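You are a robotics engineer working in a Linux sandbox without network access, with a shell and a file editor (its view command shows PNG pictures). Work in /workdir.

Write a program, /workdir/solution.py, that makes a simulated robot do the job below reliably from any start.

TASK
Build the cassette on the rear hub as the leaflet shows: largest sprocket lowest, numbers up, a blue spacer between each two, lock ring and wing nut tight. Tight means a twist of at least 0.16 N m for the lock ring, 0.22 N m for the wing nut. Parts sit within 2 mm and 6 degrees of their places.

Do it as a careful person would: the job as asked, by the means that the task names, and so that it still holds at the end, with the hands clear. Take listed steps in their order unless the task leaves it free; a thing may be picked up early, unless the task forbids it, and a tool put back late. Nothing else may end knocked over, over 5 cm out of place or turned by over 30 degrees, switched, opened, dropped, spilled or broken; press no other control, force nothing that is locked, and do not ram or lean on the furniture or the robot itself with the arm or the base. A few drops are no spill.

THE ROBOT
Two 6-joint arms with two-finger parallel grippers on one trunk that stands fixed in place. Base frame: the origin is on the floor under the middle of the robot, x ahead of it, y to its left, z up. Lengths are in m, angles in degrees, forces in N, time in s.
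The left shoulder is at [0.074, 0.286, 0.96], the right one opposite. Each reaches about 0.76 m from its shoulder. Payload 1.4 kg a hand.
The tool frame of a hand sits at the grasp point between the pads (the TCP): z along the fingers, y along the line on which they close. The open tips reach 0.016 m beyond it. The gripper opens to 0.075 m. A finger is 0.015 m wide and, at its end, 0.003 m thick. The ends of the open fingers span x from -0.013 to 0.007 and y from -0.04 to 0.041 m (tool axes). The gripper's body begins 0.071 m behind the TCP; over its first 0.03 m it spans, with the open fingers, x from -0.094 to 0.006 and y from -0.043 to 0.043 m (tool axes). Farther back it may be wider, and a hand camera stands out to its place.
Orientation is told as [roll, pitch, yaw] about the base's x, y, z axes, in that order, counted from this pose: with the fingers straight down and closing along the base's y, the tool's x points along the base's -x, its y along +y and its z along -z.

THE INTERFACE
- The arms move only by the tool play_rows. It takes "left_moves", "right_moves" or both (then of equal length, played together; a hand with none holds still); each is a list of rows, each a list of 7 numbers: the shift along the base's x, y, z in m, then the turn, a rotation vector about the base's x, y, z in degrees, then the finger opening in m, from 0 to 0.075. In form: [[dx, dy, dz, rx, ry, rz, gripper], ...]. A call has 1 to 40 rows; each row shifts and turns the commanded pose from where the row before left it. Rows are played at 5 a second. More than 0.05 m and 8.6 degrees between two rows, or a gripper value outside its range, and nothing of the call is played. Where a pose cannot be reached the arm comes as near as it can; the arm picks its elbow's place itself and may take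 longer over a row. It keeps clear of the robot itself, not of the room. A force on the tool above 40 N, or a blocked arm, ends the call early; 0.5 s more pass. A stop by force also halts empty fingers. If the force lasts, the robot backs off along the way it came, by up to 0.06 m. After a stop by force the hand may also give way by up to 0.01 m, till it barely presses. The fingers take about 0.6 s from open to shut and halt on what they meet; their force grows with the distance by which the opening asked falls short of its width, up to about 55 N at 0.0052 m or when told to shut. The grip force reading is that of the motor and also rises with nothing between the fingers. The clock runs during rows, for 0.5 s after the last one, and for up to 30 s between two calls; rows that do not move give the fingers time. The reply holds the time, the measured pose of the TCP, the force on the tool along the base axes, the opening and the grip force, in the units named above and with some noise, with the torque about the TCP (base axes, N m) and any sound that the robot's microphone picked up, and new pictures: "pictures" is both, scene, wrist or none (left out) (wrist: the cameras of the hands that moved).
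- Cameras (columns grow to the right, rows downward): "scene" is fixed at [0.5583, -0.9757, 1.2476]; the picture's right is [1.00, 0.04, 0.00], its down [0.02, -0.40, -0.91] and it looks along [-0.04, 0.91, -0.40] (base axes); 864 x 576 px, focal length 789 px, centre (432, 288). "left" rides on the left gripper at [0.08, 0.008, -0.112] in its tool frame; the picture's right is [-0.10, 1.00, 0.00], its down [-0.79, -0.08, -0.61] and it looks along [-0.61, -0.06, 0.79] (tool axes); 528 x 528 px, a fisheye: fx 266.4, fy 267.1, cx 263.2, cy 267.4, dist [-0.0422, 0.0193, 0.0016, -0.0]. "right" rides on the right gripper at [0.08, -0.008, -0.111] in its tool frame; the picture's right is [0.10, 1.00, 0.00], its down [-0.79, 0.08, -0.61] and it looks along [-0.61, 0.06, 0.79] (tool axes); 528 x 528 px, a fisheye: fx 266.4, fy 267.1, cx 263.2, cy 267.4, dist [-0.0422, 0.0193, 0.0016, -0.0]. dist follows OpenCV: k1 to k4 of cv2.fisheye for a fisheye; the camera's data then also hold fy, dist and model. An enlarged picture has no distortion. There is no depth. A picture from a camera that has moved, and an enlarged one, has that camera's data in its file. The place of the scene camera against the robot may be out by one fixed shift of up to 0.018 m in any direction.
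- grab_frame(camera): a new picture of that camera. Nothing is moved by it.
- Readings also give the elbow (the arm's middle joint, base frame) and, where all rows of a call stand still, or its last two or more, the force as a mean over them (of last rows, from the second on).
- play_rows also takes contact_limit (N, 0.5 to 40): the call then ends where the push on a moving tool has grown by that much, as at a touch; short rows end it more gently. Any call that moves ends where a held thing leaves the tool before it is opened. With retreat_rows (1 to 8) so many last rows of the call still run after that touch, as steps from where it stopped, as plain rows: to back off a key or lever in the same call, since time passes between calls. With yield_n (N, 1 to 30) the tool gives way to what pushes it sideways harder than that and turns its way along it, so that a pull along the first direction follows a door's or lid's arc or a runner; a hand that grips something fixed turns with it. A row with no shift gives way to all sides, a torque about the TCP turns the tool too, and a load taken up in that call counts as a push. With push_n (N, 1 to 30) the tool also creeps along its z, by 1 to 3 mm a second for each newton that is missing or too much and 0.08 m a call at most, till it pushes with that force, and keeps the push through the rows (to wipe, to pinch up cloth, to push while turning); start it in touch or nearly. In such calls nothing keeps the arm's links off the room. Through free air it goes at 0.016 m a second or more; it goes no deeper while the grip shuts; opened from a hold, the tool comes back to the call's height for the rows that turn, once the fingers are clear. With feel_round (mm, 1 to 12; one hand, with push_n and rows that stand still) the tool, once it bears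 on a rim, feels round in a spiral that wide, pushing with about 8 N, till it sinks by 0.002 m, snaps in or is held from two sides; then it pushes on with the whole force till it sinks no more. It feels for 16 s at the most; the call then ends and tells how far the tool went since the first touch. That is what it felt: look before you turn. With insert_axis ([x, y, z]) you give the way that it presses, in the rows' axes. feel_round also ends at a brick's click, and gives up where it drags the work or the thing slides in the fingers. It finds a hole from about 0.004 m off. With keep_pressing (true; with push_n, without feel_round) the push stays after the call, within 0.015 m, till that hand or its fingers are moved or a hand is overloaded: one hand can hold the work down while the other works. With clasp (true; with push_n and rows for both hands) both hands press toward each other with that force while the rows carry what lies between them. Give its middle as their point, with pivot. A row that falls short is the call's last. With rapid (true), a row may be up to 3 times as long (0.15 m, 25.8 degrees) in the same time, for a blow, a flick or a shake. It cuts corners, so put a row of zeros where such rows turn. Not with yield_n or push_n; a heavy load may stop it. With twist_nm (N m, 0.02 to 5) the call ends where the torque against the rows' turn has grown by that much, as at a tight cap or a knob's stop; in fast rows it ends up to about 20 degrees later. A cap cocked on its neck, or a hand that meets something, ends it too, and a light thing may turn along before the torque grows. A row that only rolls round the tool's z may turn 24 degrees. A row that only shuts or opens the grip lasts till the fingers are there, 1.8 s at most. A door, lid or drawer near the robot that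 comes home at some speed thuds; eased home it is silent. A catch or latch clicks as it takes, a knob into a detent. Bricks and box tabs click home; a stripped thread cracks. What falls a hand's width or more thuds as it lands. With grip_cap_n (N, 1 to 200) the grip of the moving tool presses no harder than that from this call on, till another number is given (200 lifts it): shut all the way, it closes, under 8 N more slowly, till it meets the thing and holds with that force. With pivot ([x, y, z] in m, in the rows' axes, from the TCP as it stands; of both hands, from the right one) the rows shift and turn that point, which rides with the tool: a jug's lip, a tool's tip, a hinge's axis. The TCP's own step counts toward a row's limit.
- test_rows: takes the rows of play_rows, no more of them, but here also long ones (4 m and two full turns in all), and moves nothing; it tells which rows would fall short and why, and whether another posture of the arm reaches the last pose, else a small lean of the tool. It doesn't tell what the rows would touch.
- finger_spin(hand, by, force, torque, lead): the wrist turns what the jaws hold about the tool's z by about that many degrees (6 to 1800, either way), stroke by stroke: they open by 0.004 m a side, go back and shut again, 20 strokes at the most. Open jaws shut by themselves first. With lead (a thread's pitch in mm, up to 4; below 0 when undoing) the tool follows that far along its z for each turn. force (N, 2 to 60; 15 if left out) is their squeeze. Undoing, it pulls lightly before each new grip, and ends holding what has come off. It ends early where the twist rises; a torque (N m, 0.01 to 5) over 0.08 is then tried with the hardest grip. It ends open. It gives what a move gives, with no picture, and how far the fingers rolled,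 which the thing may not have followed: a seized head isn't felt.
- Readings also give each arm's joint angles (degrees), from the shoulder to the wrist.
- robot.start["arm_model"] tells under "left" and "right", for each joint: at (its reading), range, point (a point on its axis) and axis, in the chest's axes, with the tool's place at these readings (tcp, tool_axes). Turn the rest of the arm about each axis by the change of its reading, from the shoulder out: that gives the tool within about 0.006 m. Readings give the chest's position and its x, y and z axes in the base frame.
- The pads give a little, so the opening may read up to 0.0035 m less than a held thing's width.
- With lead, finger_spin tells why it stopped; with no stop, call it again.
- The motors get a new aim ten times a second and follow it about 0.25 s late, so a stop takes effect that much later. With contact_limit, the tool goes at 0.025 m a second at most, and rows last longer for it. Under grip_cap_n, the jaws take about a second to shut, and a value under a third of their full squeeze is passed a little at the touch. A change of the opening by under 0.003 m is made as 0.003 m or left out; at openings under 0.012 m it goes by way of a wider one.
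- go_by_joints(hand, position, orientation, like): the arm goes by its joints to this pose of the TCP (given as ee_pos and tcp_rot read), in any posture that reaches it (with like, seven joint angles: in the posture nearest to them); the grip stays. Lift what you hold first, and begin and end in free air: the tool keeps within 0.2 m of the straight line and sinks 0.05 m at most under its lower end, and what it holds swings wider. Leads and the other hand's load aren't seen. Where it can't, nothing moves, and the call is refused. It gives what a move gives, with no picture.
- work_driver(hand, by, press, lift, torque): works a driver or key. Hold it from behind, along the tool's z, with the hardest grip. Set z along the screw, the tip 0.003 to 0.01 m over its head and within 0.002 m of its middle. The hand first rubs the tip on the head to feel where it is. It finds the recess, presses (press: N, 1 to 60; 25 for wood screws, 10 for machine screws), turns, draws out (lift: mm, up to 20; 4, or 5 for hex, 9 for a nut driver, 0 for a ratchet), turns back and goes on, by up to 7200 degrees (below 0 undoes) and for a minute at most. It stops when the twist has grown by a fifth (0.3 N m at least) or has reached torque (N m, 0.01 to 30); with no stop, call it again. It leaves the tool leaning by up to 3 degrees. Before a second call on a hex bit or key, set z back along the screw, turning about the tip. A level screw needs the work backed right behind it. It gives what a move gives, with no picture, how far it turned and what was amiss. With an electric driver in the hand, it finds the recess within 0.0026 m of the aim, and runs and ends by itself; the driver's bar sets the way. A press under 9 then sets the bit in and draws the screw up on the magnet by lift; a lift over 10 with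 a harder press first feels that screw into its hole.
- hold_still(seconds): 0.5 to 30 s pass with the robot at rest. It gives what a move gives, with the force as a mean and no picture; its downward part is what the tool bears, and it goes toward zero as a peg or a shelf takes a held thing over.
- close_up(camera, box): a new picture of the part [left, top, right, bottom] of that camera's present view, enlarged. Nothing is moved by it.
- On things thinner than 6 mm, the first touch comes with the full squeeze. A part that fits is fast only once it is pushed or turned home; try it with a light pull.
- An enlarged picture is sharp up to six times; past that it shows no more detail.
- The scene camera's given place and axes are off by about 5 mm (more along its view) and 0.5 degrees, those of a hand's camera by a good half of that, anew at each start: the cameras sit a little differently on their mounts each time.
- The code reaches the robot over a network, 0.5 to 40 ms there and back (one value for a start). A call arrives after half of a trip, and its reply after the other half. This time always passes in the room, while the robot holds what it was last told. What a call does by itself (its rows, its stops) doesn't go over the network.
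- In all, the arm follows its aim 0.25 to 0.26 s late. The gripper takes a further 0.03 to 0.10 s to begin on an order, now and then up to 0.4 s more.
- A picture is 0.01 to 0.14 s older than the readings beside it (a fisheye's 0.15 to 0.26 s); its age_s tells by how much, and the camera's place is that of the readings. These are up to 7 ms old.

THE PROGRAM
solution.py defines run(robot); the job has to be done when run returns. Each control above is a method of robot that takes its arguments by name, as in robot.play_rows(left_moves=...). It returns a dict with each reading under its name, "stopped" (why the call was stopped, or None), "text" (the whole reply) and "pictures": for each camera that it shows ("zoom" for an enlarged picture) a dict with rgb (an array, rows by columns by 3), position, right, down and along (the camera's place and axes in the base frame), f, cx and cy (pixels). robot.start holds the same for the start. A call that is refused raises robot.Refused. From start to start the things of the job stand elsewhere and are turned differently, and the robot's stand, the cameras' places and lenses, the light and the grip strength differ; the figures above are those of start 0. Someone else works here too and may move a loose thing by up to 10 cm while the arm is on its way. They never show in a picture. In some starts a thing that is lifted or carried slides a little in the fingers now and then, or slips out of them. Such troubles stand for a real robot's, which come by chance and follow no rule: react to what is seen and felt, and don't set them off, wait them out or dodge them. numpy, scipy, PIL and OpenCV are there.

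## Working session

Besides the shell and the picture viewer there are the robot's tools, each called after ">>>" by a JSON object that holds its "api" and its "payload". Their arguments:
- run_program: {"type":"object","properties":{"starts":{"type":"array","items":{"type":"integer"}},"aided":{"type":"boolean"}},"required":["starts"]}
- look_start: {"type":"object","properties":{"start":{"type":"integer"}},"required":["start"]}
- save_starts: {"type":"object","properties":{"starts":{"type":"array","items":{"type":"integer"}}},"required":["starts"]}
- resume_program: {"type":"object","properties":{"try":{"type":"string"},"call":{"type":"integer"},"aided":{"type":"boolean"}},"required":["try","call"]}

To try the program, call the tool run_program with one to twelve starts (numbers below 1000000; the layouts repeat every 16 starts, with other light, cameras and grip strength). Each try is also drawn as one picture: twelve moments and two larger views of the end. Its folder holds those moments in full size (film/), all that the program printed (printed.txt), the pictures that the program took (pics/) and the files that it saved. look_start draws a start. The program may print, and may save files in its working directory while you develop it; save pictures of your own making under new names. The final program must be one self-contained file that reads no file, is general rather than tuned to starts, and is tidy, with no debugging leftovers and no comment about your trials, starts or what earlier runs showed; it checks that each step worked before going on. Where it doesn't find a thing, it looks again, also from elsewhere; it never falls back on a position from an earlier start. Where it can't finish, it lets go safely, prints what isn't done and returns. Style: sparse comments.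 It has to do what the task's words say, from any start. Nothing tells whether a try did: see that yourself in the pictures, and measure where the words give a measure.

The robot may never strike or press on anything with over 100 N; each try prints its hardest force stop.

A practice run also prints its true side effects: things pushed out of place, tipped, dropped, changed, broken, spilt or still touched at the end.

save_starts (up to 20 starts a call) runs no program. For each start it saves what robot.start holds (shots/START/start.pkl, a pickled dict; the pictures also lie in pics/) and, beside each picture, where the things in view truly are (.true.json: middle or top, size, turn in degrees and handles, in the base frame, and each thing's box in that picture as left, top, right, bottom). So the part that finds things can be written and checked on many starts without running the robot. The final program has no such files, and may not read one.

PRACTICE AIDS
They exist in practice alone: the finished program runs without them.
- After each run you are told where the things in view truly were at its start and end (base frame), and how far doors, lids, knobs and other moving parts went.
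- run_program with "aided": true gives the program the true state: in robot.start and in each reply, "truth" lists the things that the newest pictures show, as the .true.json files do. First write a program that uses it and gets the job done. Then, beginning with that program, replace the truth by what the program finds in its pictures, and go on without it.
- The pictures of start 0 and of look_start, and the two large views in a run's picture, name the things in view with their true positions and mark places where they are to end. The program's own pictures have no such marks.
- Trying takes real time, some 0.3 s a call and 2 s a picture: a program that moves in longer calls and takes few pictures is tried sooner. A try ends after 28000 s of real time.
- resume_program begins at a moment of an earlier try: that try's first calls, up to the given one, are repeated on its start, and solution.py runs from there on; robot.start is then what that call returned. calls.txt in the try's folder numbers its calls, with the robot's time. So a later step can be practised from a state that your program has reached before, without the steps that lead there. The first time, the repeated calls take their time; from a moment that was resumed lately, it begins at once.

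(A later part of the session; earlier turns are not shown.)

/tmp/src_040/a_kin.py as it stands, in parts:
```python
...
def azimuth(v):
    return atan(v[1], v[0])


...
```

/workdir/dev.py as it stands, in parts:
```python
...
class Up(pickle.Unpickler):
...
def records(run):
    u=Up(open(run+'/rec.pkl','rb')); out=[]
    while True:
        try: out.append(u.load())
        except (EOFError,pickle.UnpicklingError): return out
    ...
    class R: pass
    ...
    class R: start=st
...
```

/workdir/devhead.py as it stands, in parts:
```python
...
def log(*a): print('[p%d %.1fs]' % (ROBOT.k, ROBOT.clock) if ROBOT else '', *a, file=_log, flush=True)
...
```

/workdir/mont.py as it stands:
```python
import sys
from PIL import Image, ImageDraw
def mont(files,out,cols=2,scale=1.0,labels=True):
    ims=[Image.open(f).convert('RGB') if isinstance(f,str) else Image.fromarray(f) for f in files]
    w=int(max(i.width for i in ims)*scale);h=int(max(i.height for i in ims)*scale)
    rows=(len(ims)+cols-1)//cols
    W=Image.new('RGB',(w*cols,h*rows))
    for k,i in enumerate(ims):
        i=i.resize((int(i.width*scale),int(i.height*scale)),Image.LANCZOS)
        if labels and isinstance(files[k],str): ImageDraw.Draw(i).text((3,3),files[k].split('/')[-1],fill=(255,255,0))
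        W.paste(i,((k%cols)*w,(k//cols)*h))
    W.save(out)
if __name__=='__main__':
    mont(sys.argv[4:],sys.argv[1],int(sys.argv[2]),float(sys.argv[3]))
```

>>> {"api": "run_program", "payload": {"starts": [400,401,410,414,404,405,407,408,402,403,409,413], "aided": true}}

```text
start 400: the program ran to its end; ended at 1242 s after 1115 calls; force stops 0; side effects: none; picture: runs/046_start400/film.png
truly, at the start (base frame, m): rear hub middle [0.544, 0.0, 0.829], turned -90.0 degrees; spoke guard middle [0.65, 0.346, 0.762], turned -88.0 degrees; thirty-two tooth sprocket middle [0.655, 0.186, 0.762], turned -88.0 degrees; spacer middle [0.535, -0.211, 0.764], turned -90.0 degrees; twenty-eight tooth sprocket middle [0.49, 0.346, 0.762], turned -88.0 degrees; spacer middle [0.535, -0.291, 0.764], turned -90.0 degrees; twenty-four tooth sprocket middle [0.489, 0.181, 0.762], turned -88.0 degrees; spacer middle [0.435, -0.126, 0.764], turned -90.0 degrees; twenty-one tooth sprocket middle [0.618, -0.137, 0.762], turned -90.0 degrees; spacer middle [0.46, -0.196, 0.764], turned -90.0 degrees; eighteen tooth sprocket middle [0.622, -0.367, 0.762], turned -90.0 degrees; spacer middle [0.468, -0.266, 0.764], turned -90.0 degrees; sixteen tooth sprocket middle [0.625, -0.255, 0.762], turned -90.0 degrees; spacer middle [0.455, -0.336, 0.764], turned -90.0 degrees; fourteen tooth sprocket middle [0.512, -0.127, 0.762], turned -90.0 degrees; spacer middle [0.388, -0.181, 0.764], turned -90.0 degrees
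truly, at the end (base frame, m): rear hub middle [0.544, 0.0, 0.829], turned -90.0 degrees; spoke guard middle [0.544, 0.0, 0.853], turned -106.0 degrees; thirty-two tooth sprocket middle [0.544, 0.002, 0.855], turned -89.0 degrees; spacer middle [0.535, -0.211, 0.764], turned -90.0 degrees; twenty-eight tooth sprocket middle [0.534, 0.269, 0.762], turned -100.0 degrees; spacer middle [0.535, -0.291, 0.764], turned -90.0 degrees; twenty-four tooth sprocket middle [0.489, 0.181, 0.762], turned -88.0 degrees; spacer middle [0.435, -0.126, 0.764], turned -90.0 degrees; twenty-one tooth sprocket middle [0.618, -0.137, 0.762], turned -90.0 degrees; spacer middle [0.46, -0.196, 0.764], turned -90.0 degrees; eighteen tooth sprocket middle [0.622, -0.367, 0.762], turned -90.0 degrees; spacer middle [0.468, -0.266, 0.764], turned -90.0 degrees; sixteen tooth sprocket middle [0.625, -0.255, 0.762], turned -90.0 degrees; spacer middle [0.455, -0.336, 0.764], turned -90.0 degrees; fourteen tooth sprocket middle [0.512, -0.127, 0.762], turned -90.0 degrees; spacer middle [0.388, -0.181, 0.764], turned -90.0 degrees

start 401: the program ran to its end; ended at 1162 s after 1066 calls; force stops 0; side effects: none; picture: runs/046_start401/film.png
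truly, at the start (base frame, m): rear hub middle [0.54, 0.05, 0.829], turned -90.0 degrees; spoke guard middle [0.581, 0.41, 0.762], turned -96.0 degrees; thirty-two tooth sprocket middle [0.564, 0.251, 0.762], turned -96.0 degrees; spacer middle [0.539, -0.162, 0.764], turned -89.0 degrees; twenty-eight tooth sprocket middle [0.423, 0.432, 0.762], turned -96.0 degrees; spacer middle [0.539, -0.242, 0.764], turned -89.0 degrees; twenty-four tooth sprocket middle [0.399, 0.269, 0.762], turned -96.0 degrees; spacer middle [0.438, -0.078, 0.764], turned -89.0 degrees; twenty-one tooth sprocket middle [0.621, -0.087, 0.762], turned -89.0 degrees; spacer middle [0.463, -0.147, 0.764], turned -89.0 degrees; eighteen tooth sprocket middle [0.627, -0.317, 0.762], turned -89.0 degrees; spacer middle [0.472, -0.217, 0.764], turned -89.0 degrees; sixteen tooth sprocket middle [0.629, -0.205, 0.762], turned -89.0 degrees; spacer middle [0.46, -0.288, 0.764], turned -89.0 degrees; fourteen tooth sprocket middle [0.515, -0.078, 0.762], turned -89.0 degrees; spacer middle [0.391, -0.133, 0.764], turned -89.0 degrees
truly, at the end (base frame, m): rear hub middle [0.54, 0.05, 0.829], turned -90.0 degrees; spoke guard middle [0.54, 0.05, 0.853], turned -95.0 degrees; thirty-two tooth sprocket middle [0.541, 0.209, 0.759], turned -104.0 degrees; spacer middle [0.539, -0.162, 0.764], turned -89.0 degrees; twenty-eight tooth sprocket middle [0.54, 0.051, 0.855], turned -90.0 degrees; spacer middle [0.539, -0.242, 0.764], turned -89.0 degrees; twenty-four tooth sprocket middle [0.399, 0.269, 0.762], turned -96.0 degrees; spacer middle [0.438, -0.078, 0.764], turned -89.0 degrees; twenty-one tooth sprocket middle [0.621, -0.087, 0.762], turned -89.0 degrees; spacer middle [0.463, -0.147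, 0.764], turned -89.0 degrees; eighteen tooth sprocket middle [0.627, -0.317, 0.762], turned -89.0 degrees; spacer middle [0.472, -0.217, 0.764], turned -89.0 degrees; sixteen tooth sprocket middle [0.629, -0.205, 0.762], turned -89.0 degrees; spacer middle [0.46, -0.288, 0.764], turned -89.0 degrees; fourteen tooth sprocket middle [0.515, -0.078, 0.762], turned -89.0 degrees; spacer middle [0.391, -0.133, 0.764], turned -89.0 degrees

start 410: the program ran to its end; ended at 665 s after 500 calls; force stops 0; side effects: none; picture: runs/046_start410/film.png
truly, at the start (base frame, m): rear hub middle [0.54, 0.05, 0.829], turned -90.0 degrees; spoke guard middle [0.589, 0.382, 0.762], turned -88.0 degrees; thirty-two tooth sprocket middle [0.595, 0.222, 0.762], turned -88.0 degrees; spacer middle [0.522, -0.163, 0.764], turned -91.0 degrees; twenty-eight tooth sprocket middle [0.43, 0.382, 0.762], turned -88.0 degrees; spacer middle [0.52, -0.243, 0.764], turned -91.0 degrees; twenty-four tooth sprocket middle [0.429, 0.217, 0.762], turned -88.0 degrees; spacer middle [0.424, -0.076, 0.764], turned -91.0 degrees; twenty-one tooth sprocket middle [0.607, -0.091, 0.762], turned -91.0 degrees; spacer middle [0.447, -0.146, 0.764], turned -91.0 degrees; eighteen tooth sprocket middle [0.605, -0.321, 0.762], turned -91.0 degrees; spacer middle [0.454, -0.217, 0.764], turned -91.0 degrees; sixteen tooth sprocket middle [0.611, -0.21, 0.762], turned -91.0 degrees; spacer middle [0.439, -0.286, 0.764], turned -91.0 degrees; fourteen tooth sprocket middle [0.501, -0.079, 0.762], turned -91.0 degrees; spacer middle [0.376, -0.13, 0.764], turned -91.0 degrees
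truly, at the end (base frame, m): rear hub middle [0.54, 0.05, 0.829], turned -90.0 degrees; spoke guard middle [0.54, 0.049, 0.853], turned -91.0 degrees; thirty-two tooth sprocket middle [0.54, 0.052, 0.855], turned -91.0 degrees; spacer middle [0.522, -0.163, 0.764], turned -91.0 degrees; twenty-eight tooth sprocket middle [0.54, 0.051, 0.857], turned -90.0 degrees; spacer middle [0.52, -0.243, 0.764], turned -91.0 degrees; twenty-four tooth sprocket middle [0.429, 0.217, 0.762], turned -88.0 degrees; spacer middle [0.424, -0.076, 0.764], turned -91.0 degrees; twenty-one tooth sprocket middle [0.607, -0.091, 0.762], turned -91.0 degrees; spacer middle [0.447, -0.146, 0.764], turned -91.0 degrees; eighteen tooth sprocket middle [0.605, -0.321, 0.762], turned -91.0 degrees; spacer middle [0.454, -0.217, 0.764], turned -91.0 degrees; sixteen tooth sprocket middle [0.611, -0.21, 0.762], turned -91.0 degrees; spacer middle [0.439, -0.286, 0.764], turned -91.0 degrees; fourteen tooth sprocket middle [0.501, -0.079, 0.762], turned -91.0 degrees; spacer middle [0.376, -0.13, 0.764], turned -91.0 degrees

start 414: the program ran to its end; ended at 619 s after 487 calls; force stops 0; side effects: none; picture: runs/046_start414/film.png
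truly, at the start (base frame, m): rear hub middle [0.537, 0.052, 0.829], turned -92.0 degrees; spoke guard middle [0.563, 0.388, 0.762], turned -89.0 degrees; thirty-two tooth sprocket middle [0.567, 0.229, 0.762], turned -89.0 degrees; spacer middle [0.535, -0.161, 0.764], turned -90.0 degrees; twenty-eight tooth sprocket middle [0.403, 0.389, 0.762], turned -89.0 degrees; spacer middle [0.535, -0.241, 0.764], turned -90.0 degrees; twenty-four tooth sprocket middle [0.402, 0.224, 0.762], turned -89.0 degrees; spacer middle [0.435, -0.076, 0.764], turned -90.0 degrees; twenty-one tooth sprocket middle [0.618, -0.087, 0.762], turned -90.0 degrees; spacer middle [0.46, -0.146, 0.764], turned -90.0 degrees; eighteen tooth sprocket middle [0.622, -0.317, 0.762], turned -90.0 degrees; spacer middle [0.468, -0.216, 0.764], turned -90.0 degrees; sixteen tooth sprocket middle [0.625, -0.205, 0.762], turned -90.0 degrees; spacer middle [0.455, -0.286, 0.764], turned -90.0 degrees; fourteen tooth sprocket middle [0.512, -0.077, 0.762], turned -90.0 degrees; spacer middle [0.388, -0.131, 0.764], turned -90.0 degrees
truly, at the end (base frame, m): rear hub middle [0.537, 0.052, 0.829], turned -92.0 degrees; spoke guard middle [0.536, 0.052, 0.853], turned -90.0 degrees; thirty-two tooth sprocket middle [0.537, 0.055, 0.855], turned -92.0 degrees; spacer middle [0.535, -0.161, 0.764], turned -90.0 degrees; twenty-eight tooth sprocket middle [0.537, 0.054, 0.857], turned -92.0 degrees; spacer middle [0.535, -0.241, 0.764], turned -90.0 degrees; twenty-four tooth sprocket middle [0.402, 0.224, 0.762], turned -89.0 degrees; spacer middle [0.435, -0.076, 0.764], turned -90.0 degrees; twenty-one tooth sprocket middle [0.618, -0.087, 0.762], turned -90.0 degrees; spacer middle [0.46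, -0.146, 0.764], turned -90.0 degrees; eighteen tooth sprocket middle [0.622, -0.317, 0.762], turned -90.0 degrees; spacer middle [0.468, -0.216, 0.764], turned -90.0 degrees; sixteen tooth sprocket middle [0.625, -0.205, 0.762], turned -90.0 degrees; spacer middle [0.455, -0.286, 0.764], turned -90.0 degrees; fourteen tooth sprocket middle [0.512, -0.077, 0.762], turned -90.0 degrees; spacer middle [0.388, -0.131, 0.764], turned -90.0 degrees

start 404: the program ran to its end; ended at 1255 s after 1285 calls; force stops 0; side effects: none; picture: runs/046_start404/film.png
truly, at the start (base frame, m): rear hub middle [0.44, 0.15, 0.829], turned -90.0 degrees; spoke guard middle [0.491, 0.475, 0.762], turned -92.0 degrees; thirty-two tooth sprocket middle [0.487, 0.315, 0.762], turned -92.0 degrees; spacer middle [0.435, -0.061, 0.764], turned -90.0 degrees; twenty-eight tooth sprocket middle [0.332, 0.484, 0.762], turned -92.0 degrees; spacer middle [0.435, -0.141, 0.764], turned -90.0 degrees; twenty-four tooth sprocket middle [0.321, 0.319, 0.762], turned -92.0 degrees; spacer middle [0.335, 0.024, 0.764], turned -90.0 degrees; twenty-one tooth sprocket middle [0.518, 0.013, 0.762], turned -90.0 degrees; spacer middle [0.36, -0.046, 0.764], turned -90.0 degrees; eighteen tooth sprocket middle [0.522, -0.217, 0.762], turned -90.0 degrees; spacer middle [0.368, -0.116, 0.764], turned -90.0 degrees; sixteen tooth sprocket middle [0.525, -0.105, 0.762], turned -90.0 degrees; spacer middle [0.355, -0.186, 0.764], turned -90.0 degrees; fourteen tooth sprocket middle [0.412, 0.023, 0.762], turned -90.0 degrees; spacer middle [0.288, -0.031, 0.764], turned -90.0 degrees
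truly, at the end (base frame, m): rear hub middle [0.44, 0.15, 0.829], turned -90.0 degrees; spoke guard middle [0.491, 0.475, 0.762], turned -92.0 degrees; thirty-two tooth sprocket middle [0.487, 0.315, 0.762], turned -92.0 degrees; spacer middle [0.435, -0.061, 0.764], turned -90.0 degrees; twenty-eight tooth sprocket middle [0.332, 0.484, 0.762], turned -92.0 degrees; spacer middle [0.435, -0.141, 0.764], turned -90.0 degrees; twenty-four tooth sprocket middle [0.321, 0.319, 0.762], turned -92.0 degrees; spacer middle [0.335, 0.024, 0.764], turned -90.0 degrees; twenty-one tooth sprocket middle [0.518, 0.013, 0.762], turned -90.0 degrees; spacer middle [0.36, -0.046, 0.764], turned -90.0 degrees; eighteen tooth sprocket middle [0.439, 0.151, 0.853], turned -51.0 degrees; spacer middle [0.368, -0.116, 0.764], turned -90.0 degrees; sixteen tooth sprocket middle [0.525, -0.105, 0.762], turned -90.0 degrees; spacer middle [0.439, 0.15, 0.855], turned -158.0 degrees; fourteen tooth sprocket middle [0.396, 0.092, 0.76], turned -63.0 degrees; spacer middle [0.288, -0.031, 0.764], turned -90.0 degrees

start 405: the program ran to its end; ended at 1393 s after 1754 calls; force stops 0; side effects: none; picture: runs/046_start405/film.png
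truly, at the start (base frame, m): rear hub middle [0.438, 0.152, 0.829], turned -88.0 degrees; spoke guard middle [0.568, 0.498, 0.762], turned -90.0 degrees; thirty-two tooth sprocket middle [0.569, 0.338, 0.762], turned -90.0 degrees; spacer middle [0.435, -0.061, 0.764], turned -90.0 degrees; twenty-eight tooth sprocket middle [0.41, 0.503, 0.762], turned -90.0 degrees; spacer middle [0.435, -0.141, 0.764], turned -90.0 degrees; twenty-four tooth sprocket middle [0.403, 0.338, 0.762], turned -90.0 degrees; spacer middle [0.335, 0.024, 0.764], turned -90.0 degrees; twenty-one tooth sprocket middle [0.518, 0.013, 0.762], turned -90.0 degrees; spacer middle [0.36, -0.046, 0.764], turned -90.0 degrees; eighteen tooth sprocket middle [0.522, -0.217, 0.762], turned -90.0 degrees; spacer middle [0.368, -0.116, 0.764], turned -90.0 degrees; sixteen tooth sprocket middle [0.525, -0.105, 0.762], turned -90.0 degrees; spacer middle [0.355, -0.186, 0.764], turned -90.0 degrees; fourteen tooth sprocket middle [0.412, 0.023, 0.762], turned -90.0 degrees; spacer middle [0.288, -0.031, 0.764], turned -90.0 degrees
truly, at the end (base frame, m): rear hub middle [0.438, 0.152, 0.829], turned -88.0 degrees; spoke guard middle [0.568, 0.498, 0.762], turned -90.0 degrees; thirty-two tooth sprocket middle [0.569, 0.338, 0.762], turned -90.0 degrees; spacer middle [0.435, -0.061, 0.764], turned -90.0 degrees; twenty-eight tooth sprocket middle [0.41, 0.503, 0.762], turned -90.0 degrees; spacer middle [0.435, -0.141, 0.764], turned -90.0 degrees; twenty-four tooth sprocket middle [0.403, 0.338, 0.762], turned -90.0 degrees; spacer middle [0.335, 0.024, 0.764], turned -90.0 degrees; twenty-one tooth sprocket middle [0.518, 0.013, 0.762], turned -90.0 degrees; spacer middle [0.36, -0.046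, 0.764], turned -90.0 degrees; eighteen tooth sprocket middle [0.437, 0.152, 0.853], turned -9.0 degrees; spacer middle [0.388, 0.012, 0.763], turned -96.0 degrees; sixteen tooth sprocket middle [0.525, -0.105, 0.762], turned -90.0 degrees; spacer middle [0.355, -0.186, 0.764], turned -90.0 degrees; fourteen tooth sprocket middle [0.406, 0.041, 0.76], turned -93.0 degrees; spacer middle [0.288, -0.031, 0.764], turned -90.0 degrees

start 407: the program ran to its end; ended at 1435 s after 1716 calls; force stops 0; side effects: none; picture: runs/046_start407/film.png
truly, at the start (base frame, m): rear hub middle [0.39, 0.15, 0.829], turned -90.0 degrees; spoke guard middle [0.429, 0.489, 0.762], turned -99.0 degrees; thirty-two tooth sprocket middle [0.406, 0.331, 0.762], turned -99.0 degrees; spacer middle [0.424, -0.062, 0.764], turned -92.0 degrees; twenty-eight tooth sprocket middle [0.272, 0.517, 0.762], turned -99.0 degrees; spacer middle [0.421, -0.142, 0.764], turned -92.0 degrees; twenty-four tooth sprocket middle [0.241, 0.355, 0.762], turned -99.0 degrees; spacer middle [0.327, 0.026, 0.764], turned -92.0 degrees; twenty-one tooth sprocket middle [0.509, 0.009, 0.762], turned -92.0 degrees; spacer middle [0.349, -0.045, 0.764], turned -92.0 degrees; eighteen tooth sprocket middle [0.506, -0.221, 0.762], turned -92.0 degrees; spacer middle [0.355, -0.115, 0.764], turned -92.0 degrees; sixteen tooth sprocket middle [0.512, -0.109, 0.762], turned -92.0 degrees; spacer middle [0.34, -0.184, 0.764], turned -92.0 degrees; fourteen tooth sprocket middle [0.403, 0.022, 0.762], turned -92.0 degrees; spacer middle [0.278, -0.027, 0.764], turned -92.0 degrees
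truly, at the end (base frame, m): rear hub middle [0.39, 0.15, 0.829], turned -90.0 degrees; spoke guard middle [0.429, 0.489, 0.762], turned -99.0 degrees; thirty-two tooth sprocket middle [0.406, 0.331, 0.762], turned -99.0 degrees; spacer middle [0.424, -0.062, 0.764], turned -92.0 degrees; twenty-eight tooth sprocket middle [0.272, 0.517, 0.762], turned -99.0 degrees; spacer middle [0.421, -0.142, 0.764], turned -92.0 degrees; twenty-four tooth sprocket middle [0.241, 0.355, 0.762], turned -99.0 degrees; spacer middle [0.328, 0.026, 0.764], turned -92.0 degrees; twenty-one tooth sprocket middle [0.509, 0.009, 0.762], turned -92.0 degrees; spacer middle [0.349, -0.045, 0.764], turned -92.0 degrees; eighteen tooth sprocket middle [0.389, 0.15, 0.853], turned -11.0 degrees; spacer middle [0.355, -0.115, 0.764], turned -92.0 degrees; sixteen tooth sprocket middle [0.512, -0.109, 0.762], turned -92.0 degrees; spacer middle [0.34, -0.184, 0.764], turned -92.0 degrees; fourteen tooth sprocket middle [0.39, 0.151, 0.855], turned -90.0 degrees; spacer middle [0.31, 0.03, 0.763], turned -80.0 degrees

start 408: the program ran to its end; ended at 1096 s after 1361 calls; force stops 0; side effects: none; picture: runs/046_start408/film.png
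truly, at the start (base frame, m): rear hub middle [0.44, 0.15, 0.829], turned -90.0 degrees; spoke guard middle [0.501, 0.504, 0.762], turned -86.0 degrees; thirty-two tooth sprocket middle [0.514, 0.345, 0.762], turned -86.0 degrees; spacer middle [0.428, -0.067, 0.764], turned -89.0 degrees; twenty-eight tooth sprocket middle [0.342, 0.497, 0.762], turned -86.0 degrees; spacer middle [0.429, -0.147, 0.764], turned -89.0 degrees; twenty-four tooth sprocket middle [0.348, 0.332, 0.762], turned -86.0 degrees; spacer middle [0.327, 0.017, 0.764], turned -89.0 degrees; twenty-one tooth sprocket middle [0.51, 0.008, 0.762], turned -89.0 degrees; spacer middle [0.353, -0.053, 0.764], turned -89.0 degrees; eighteen tooth sprocket middle [0.516, -0.222, 0.762], turned -89.0 degrees; spacer middle [0.361, -0.122, 0.764], turned -89.0 degrees; sixteen tooth sprocket middle [0.518, -0.11, 0.762], turned -89.0 degrees; spacer middle [0.349, -0.193, 0.764], turned -89.0 degrees; fourteen tooth sprocket middle [0.404, 0.017, 0.762], turned -89.0 degrees; spacer middle [0.28, -0.038, 0.764], turned -89.0 degrees
truly, at the end (base frame, m): rear hub middle [0.44, 0.15, 0.829], turned -90.0 degrees; spoke guard middle [0.501, 0.504, 0.762], turned -86.0 degrees; thirty-two tooth sprocket middle [0.514, 0.345, 0.762], turned -86.0 degrees; spacer middle [0.428, -0.067, 0.764], turned -89.0 degrees; twenty-eight tooth sprocket middle [0.342, 0.497, 0.762], turned -86.0 degrees; spacer middle [0.429, -0.147, 0.764], turned -89.0 degrees; twenty-four tooth sprocket middle [0.348, 0.332, 0.762], turned -86.0 degrees; spacer middle [0.327, 0.017, 0.764], turned -89.0 degrees; twenty-one tooth sprocket middle [0.51, 0.008, 0.762], turned -89.0 degrees; spacer middle [0.353, -0.053, 0.764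], turned -89.0 degrees; eighteen tooth sprocket middle [0.439, 0.15, 0.853], turned -50.0 degrees; spacer middle [0.361, -0.122, 0.764], turned -89.0 degrees; sixteen tooth sprocket middle [0.518, -0.11, 0.762], turned -89.0 degrees; spacer middle [0.349, -0.193, 0.764], turned -89.0 degrees; fourteen tooth sprocket middle [0.401, 0.088, 0.759], turned -69.0 degrees; spacer middle [0.285, -0.014, 0.761], turned -30.0 degrees

start 402: the program ran to its end; ended at 1533 s after 2036 calls; force stops 0; side effects: none; picture: runs/046_start402/film.png
truly, at the start (base frame, m): rear hub middle [0.49, 0.2, 0.829], turned -90.0 degrees; spoke guard middle [0.584, 0.533, 0.762], turned -89.0 degrees; thirty-two tooth sprocket middle [0.587, 0.373, 0.762], turned -89.0 degrees; spacer middle [0.485, -0.011, 0.764], turned -90.0 degrees; twenty-eight tooth sprocket middle [0.425, 0.536, 0.762], turned -89.0 degrees; spacer middle [0.485, -0.091, 0.764], turned -90.0 degrees; twenty-four tooth sprocket middle [0.421, 0.37, 0.762], turned -89.0 degrees; spacer middle [0.385, 0.074, 0.764], turned -90.0 degrees; twenty-one tooth sprocket middle [0.568, 0.063, 0.762], turned -90.0 degrees; spacer middle [0.41, 0.004, 0.764], turned -90.0 degrees; eighteen tooth sprocket middle [0.572, -0.167, 0.762], turned -90.0 degrees; spacer middle [0.418, -0.066, 0.764], turned -90.0 degrees; sixteen tooth sprocket middle [0.575, -0.055, 0.762], turned -90.0 degrees; spacer middle [0.405, -0.136, 0.764], turned -90.0 degrees; fourteen tooth sprocket middle [0.462, 0.073, 0.762], turned -90.0 degrees; spacer middle [0.338, 0.019, 0.764], turned -90.0 degrees
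truly, at the end (base frame, m): rear hub middle [0.49, 0.2, 0.829], turned -90.0 degrees; spoke guard middle [0.584, 0.533, 0.762], turned -89.0 degrees; thirty-two tooth sprocket middle [0.587, 0.373, 0.762], turned -89.0 degrees; spacer middle [0.484, -0.012, 0.764], turned -90.0 degrees; twenty-eight tooth sprocket middle [0.425, 0.536, 0.762], turned -89.0 degrees; spacer middle [0.485, -0.092, 0.764], turned -90.0 degrees; twenty-four tooth sprocket middle [0.421, 0.37, 0.762], turned -89.0 degrees; spacer middle [0.383, 0.072, 0.764], turned -92.0 degrees; twenty-one tooth sprocket middle [0.566, 0.062, 0.762], turned -89.0 degrees; spacer middle [0.409, 0.002, 0.764], turned -89.0 degrees; eighteen tooth sprocket middle [0.572, -0.168, 0.762], turned -89.0 degrees; spacer middle [0.417, -0.068, 0.764], turned -89.0 degrees; sixteen tooth sprocket middle [0.574, -0.056, 0.762], turned -89.0 degrees; spacer middle [0.405, -0.138, 0.764], turned -90.0 degrees; fourteen tooth sprocket middle [0.462, 0.08, 0.761], turned -66.0 degrees; spacer middle [0.337, 0.017, 0.764], turned -90.0 degrees

start 403: the program ran to its end; ended at 1507 s after 1276 calls; force stops 0; side effects: none; picture: runs/046_start403/film.png
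truly, at the start (base frame, m): rear hub middle [0.49, 0.15, 0.829], turned -90.0 degrees; spoke guard middle [0.591, 0.484, 0.762], turned -89.0 degrees; thirty-two tooth sprocket middle [0.595, 0.324, 0.762], turned -89.0 degrees; spacer middle [0.507, -0.066, 0.764], turned -93.0 degrees; twenty-eight tooth sprocket middle [0.432, 0.485, 0.762], turned -89.0 degrees; spacer middle [0.503, -0.146, 0.764], turned -93.0 degrees; twenty-four tooth sprocket middle [0.429, 0.32, 0.762], turned -89.0 degrees; spacer middle [0.412, 0.024, 0.764], turned -93.0 degrees; twenty-one tooth sprocket middle [0.594, 0.003, 0.762], turned -93.0 degrees; spacer middle [0.433, -0.047, 0.764], turned -93.0 degrees; eighteen tooth sprocket middle [0.586, -0.227, 0.762], turned -93.0 degrees; spacer middle [0.437, -0.118, 0.764], turned -93.0 degrees; sixteen tooth sprocket middle [0.595, -0.115, 0.762], turned -93.0 degrees; spacer middle [0.42, -0.187, 0.764], turned -93.0 degrees; fourteen tooth sprocket middle [0.489, 0.018, 0.762], turned -93.0 degrees; spacer middle [0.362, -0.028, 0.764], turned -93.0 degrees
truly, at the end (base frame, m): rear hub middle [0.49, 0.15, 0.829], turned -90.0 degrees; spoke guard middle [0.591, 0.484, 0.762], turned -89.0 degrees; thirty-two tooth sprocket middle [0.595, 0.324, 0.762], turned -89.0 degrees; spacer middle [0.507, -0.066, 0.764], turned -93.0 degrees; twenty-eight tooth sprocket middle [0.432, 0.485, 0.762], turned -89.0 degrees; spacer middle [0.503, -0.146, 0.764], turned -93.0 degrees; twenty-four tooth sprocket middle [0.429, 0.32, 0.762], turned -89.0 degrees; spacer middle [0.411, 0.023, 0.764], turned -94.0 degrees; twenty-one tooth sprocket middle [0.594, 0.003, 0.762], turned -93.0 degrees; spacer middle [0.433, -0.048,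 0.764], turned -93.0 degrees; eighteen tooth sprocket middle [0.586, -0.227, 0.762], turned -93.0 degrees; spacer middle [0.437, -0.118, 0.764], turned -93.0 degrees; sixteen tooth sprocket middle [0.595, -0.115, 0.762], turned -93.0 degrees; spacer middle [0.421, -0.187, 0.764], turned -95.0 degrees; fourteen tooth sprocket middle [0.489, 0.018, 0.762], turned -93.0 degrees; spacer middle [0.362, -0.029, 0.764], turned -101.0 degrees

start 409: the program ran to its end; ended at 1658 s after 1473 calls; force stops 0; side effects: none; picture: runs/046_start409/film.png
truly, at the start (base frame, m): rear hub middle [0.49, 0.1, 0.829], turned -90.0 degrees; spoke guard middle [0.562, 0.437, 0.762], turned -96.0 degrees; thirty-two tooth sprocket middle [0.547, 0.278, 0.762], turned -96.0 degrees; spacer middle [0.499, -0.112, 0.764], turned -87.0 degrees; twenty-eight tooth sprocket middle [0.405, 0.458, 0.762], turned -96.0 degrees; spacer middle [0.503, -0.192, 0.764], turned -87.0 degrees; twenty-four tooth sprocket middle [0.381, 0.294, 0.762], turned -96.0 degrees; spacer middle [0.395, -0.032, 0.764], turned -87.0 degrees; twenty-one tooth sprocket middle [0.579, -0.034, 0.762], turned -87.0 degrees; spacer middle [0.423, -0.101, 0.764], turned -87.0 degrees; eighteen tooth sprocket middle [0.593, -0.264, 0.762], turned -87.0 degrees; spacer middle [0.435, -0.17, 0.764], turned -87.0 degrees; sixteen tooth sprocket middle [0.591, -0.152, 0.762], turned -87.0 degrees; spacer middle [0.425, -0.241, 0.764], turned -87.0 degrees; fourteen tooth sprocket middle [0.472, -0.03, 0.762], turned -87.0 degrees; spacer middle [0.351, -0.089, 0.764], turned -87.0 degrees
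truly, at the end (base frame, m): rear hub middle [0.49, 0.1, 0.829], turned -90.0 degrees; spoke guard middle [0.562, 0.437, 0.762], turned -96.0 degrees; thirty-two tooth sprocket middle [0.547, 0.278, 0.762], turned -96.0 degrees; spacer middle [0.499, -0.112, 0.764], turned -87.0 degrees; twenty-eight tooth sprocket middle [0.405, 0.458, 0.762], turned -96.0 degrees; spacer middle [0.503, -0.192, 0.764], turned -87.0 degrees; twenty-four tooth sprocket middle [0.381, 0.294, 0.762], turned -96.0 degrees; spacer middle [0.395, -0.032, 0.764], turned -87.0 degrees; twenty-one tooth sprocket middle [0.579, -0.034, 0.762], turned -87.0 degrees; spacer middle [0.423, -0.101, 0.764], turned -74.0 degrees; eighteen tooth sprocket middle [0.593, -0.264, 0.762], turned -87.0 degrees; spacer middle [0.435, -0.17, 0.764], turned -87.0 degrees; sixteen tooth sprocket middle [0.591, -0.152, 0.762], turned -87.0 degrees; spacer middle [0.425, -0.241, 0.764], turned -87.0 degrees; fourteen tooth sprocket middle [0.472, -0.03, 0.762], turned -87.0 degrees; spacer middle [0.35, -0.088, 0.764], turned -88.0 degrees

start 413: the program ran to its end; ended at 857 s after 1040 calls; force stops 0; side effects: none; picture: runs/046_start413/film.png
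truly, at the start (base frame, m): rear hub middle [0.49, 0.05, 0.829], turned -90.0 degrees; spoke guard middle [0.599, 0.39, 0.762], turned -84.0 degrees; thirty-two tooth sprocket middle [0.615, 0.231, 0.762], turned -84.0 degrees; spacer middle [0.496, -0.159, 0.764], turned -90.0 degrees; twenty-eight tooth sprocket middle [0.44, 0.379, 0.762], turned -84.0 degrees; spacer middle [0.496, -0.239, 0.764], turned -90.0 degrees; twenty-four tooth sprocket middle [0.45, 0.214, 0.762], turned -84.0 degrees; spacer middle [0.395, -0.074, 0.764], turned -90.0 degrees; twenty-one tooth sprocket middle [0.578, -0.085, 0.762], turned -90.0 degrees; spacer middle [0.42, -0.144, 0.764], turned -90.0 degrees; eighteen tooth sprocket middle [0.583, -0.315, 0.762], turned -90.0 degrees; spacer middle [0.429, -0.214, 0.764], turned -90.0 degrees; sixteen tooth sprocket middle [0.586, -0.203, 0.762], turned -90.0 degrees; spacer middle [0.416, -0.284, 0.764], turned -90.0 degrees; fourteen tooth sprocket middle [0.472, -0.076, 0.762], turned -90.0 degrees; spacer middle [0.348, -0.13, 0.764], turned -90.0 degrees
truly, at the end (base frame, m): rear hub middle [0.49, 0.05, 0.829], turned -90.0 degrees; spoke guard middle [0.599, 0.39, 0.762], turned -84.0 degrees; thirty-two tooth sprocket middle [0.615, 0.231, 0.762], turned -84.0 degrees; spacer middle [0.496, -0.159, 0.764], turned -90.0 degrees; twenty-eight tooth sprocket middle [0.44, 0.379, 0.762], turned -84.0 degrees; spacer middle [0.496, -0.239, 0.764], turned -90.0 degrees; twenty-four tooth sprocket middle [0.45, 0.214, 0.762], turned -84.0 degrees; spacer middle [0.395, -0.074, 0.764], turned -90.0 degrees; twenty-one tooth sprocket middle [0.578, -0.085, 0.762], turned -90.0 degrees; spacer middle [0.42, -0.143, 0.764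], turned -91.0 degrees; eighteen tooth sprocket middle [0.583, -0.315, 0.762], turned -90.0 degrees; spacer middle [0.429, -0.215, 0.764], turned -88.0 degrees; sixteen tooth sprocket middle [0.586, -0.203, 0.762], turned -90.0 degrees; spacer middle [0.416, -0.284, 0.764], turned -90.0 degrees; fourteen tooth sprocket middle [0.472, -0.076, 0.762], turned -90.0 degrees; spacer middle [0.348, -0.13, 0.764], turned -89.0 degrees
```

```bash
cd /workdir; cat > /tmp/s.py <<'EOF'
import re,sys,glob
for d in sorted(glob.glob('/workdir/runs/%s_*'%sys.argv[1])):
    out=[]
    for l in open(d+'/log.txt'):
        m=re.match(r'\[p(\d+) ([\d.]+)s\] +(.*)',l)
        if not m:
            if 'Error' in l: out.append('!!'+l.strip()[:60])
            continue
        t=m.group(3)
        if t.startswith('MODE'): out.append(t)
        elif t.startswith('DROP'): out.append('\n  %s@p%s'%(t.split('[')[0].rsplit(' ',3)[0].replace('-tooth sprocket','T'),m.group(1)))
        elif t.startswith('====='): out.append(re.sub(r'===== .*(left|right) lean (\d+).*',lambda k:k.group(1)[0]+k.group(2),t))
        elif t.startswith('TROUBLE'):
            w=t[8:]
            for a,b in (('something keeps','keep'),('left the tool','LOST'),('missed','missed'),('not where it was','gone'),('has moved','moved'),('not in the fingers','notin'),('dropped',''),('cannot find','NOFIND'),('no arm','NOARM'),('held up','heldup')):
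                if a in w: w=b
            if w: out.append('<'+w[:30]+'>')
        elif t.startswith('GAVE'): out.append('GAVEUP')
        elif t.startswith('SEAT'): out.append('S')
        elif t.startswith('STRAY'): out.append('stray')
        elif t.startswith('MISS'): out.append('m')
        elif t.startswith('RESULT'): out.append('\n  '+t)
    print(d[-3:],' '.join(out))
EOF
cp /tmp/s.py s2.py; python3 s2.py 046
```

```text
400 MODE A l44 
  DROP spoke guard@p66 l40 S S l40 
  DROP 32T@p100 l44 S <the 32-tooth sprocket is caugh> S S S l40 
  DROP 28T@p151 <NOFIND> <NOFIND> <NOFIND> <NOFIND> GAVEUP 
  RESULT 2
401 MODE A l36 
  DROP spoke guard@p70 l36 S S l36 
  DROP 32T@p109 <NOFIND> <NOFIND> <NOFIND> <NOFIND> GAVEUP l36 
  DROP 28T@p528 l36 S S 
  RESULT 2
402 MODE C l16 
  DROP lock ring@p53 <NOFIND> <NOFIND> <NOFIND> <NOFIND> GAVEUP l24 
  DROP sleeve@p454 <NOFIND> l16 S l16 
  DROP washer@p628 l16 <keep> l16 <keep> l16 <keep> l24 S l32 
  DROP wing nut@p661 <NOFIND> <NOFIND> <NOFIND> <NOFIND> GAVEUP 
  RESULT 2
403 MODE C l24 
  DROP lock ring@p65 l20 S l24 
  DROP sleeve@p87 <NOARM> <NOARM> <NOARM> <NOARM> <NOARM> <NOARM> <NOARM> <NOARM> <NOARM> <NOARM> <NOARM> GAVEUP l20 
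  DROP washer@p183 l16 S <NOARM> <NOARM> <NOARM> <NOARM> <NOARM> <NOARM> <NOARM> <NOARM> <NOARM> <NOARM> <NOARM> GAVEUP l48 
  DROP wing nut@p213 r88 <keep> r92 <missed> r92 <gone> <NOFIND> <NOFIND> <NOFIND> GAVEUP 
  RESULT 1
404 MODE B r48 S S l32 
  DROP spacer@p82 l24 <gone> l28 <gone> l24 <moved> l44 <gone> l32 <moved> r24 S l40 <missed> l52 <gone> S l16 
  DROP 14T@p155 <NOFIND> <NOFIND> <NOFIND> <NOFIND> GAVEUP 
  RESULT 2
405 MODE B r48 S <notin> S S l24 
  DROP spacer@p86 <NOFIND> <NOFIND> <NOFIND> <NOFIND> GAVEUP l16 
  DROP 14T@p510 <NOFIND> <NOFIND> <NOFIND> <NOFIND> GAVEUP 
  RESULT 1
407 MODE B r40 S S l16 stray stray stray 
  DROP spacer@p82 <NOFIND> <NOFIND> <NOFIND> <NOFIND> GAVEUP l16 
  DROP 14T@p490 l16 S r40 
  DROP 12T@p513 <NOFIND> <NOFIND> <NOFIND> <NOFIND> GAVEUP 
  RESULT 2
408 MODE B r48 S S l16 
  DROP spacer@p83 <NOFIND> <NOFIND> <NOFIND> <NOFIND> GAVEUP l16 
  DROP 14T@p503 <NOFIND> <NOFIND> S l56 <moved> l60 <moved> l64 <moved> l68 <moved> l68 <moved> GAVEUP 
  RESULT 1
409 MODE C l28 
  DROP lock ring@p64 l24 <keep> l32 S l44 
  DROP sleeve@p94 r40 <missed> l48 m m m S l24 
  DROP washer@p122 <NOARM> <NOARM> <NOARM> <NOARM> <NOARM> <NOARM> <NOARM> <NOARM> <NOARM> <NOARM> <NOARM> GAVEUP r40 <missed> l56 
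  DROP wing nut@p147 <NOFIND> l40 <gone> <NOFIND> <NOFIND> GAVEUP 
  RESULT 2
410 MODE A l36 
  DROP spoke guard@p64 l36 S S l36 
  DROP 32T@p97 l36 S S l36 
  DROP 28T@p133 l36 S S 
  RESULT 3
413 MODE C l36 
  DROP lock ring@p66 <NOFIND> <NOFIND> <NOFIND> <NOFIND> GAVEUP r40 
  DROP sleeve@p466 l44 S l28 
  DROP washer@p488 l28 S r36 m m S 
  RESULT 3
414 MODE A l36 
  DROP spoke guard@p63 l32 S S l36 
  DROP 32T@p97 l32 S S l36 
  DROP 28T@p130 l36 S S 
  RESULT 3
```

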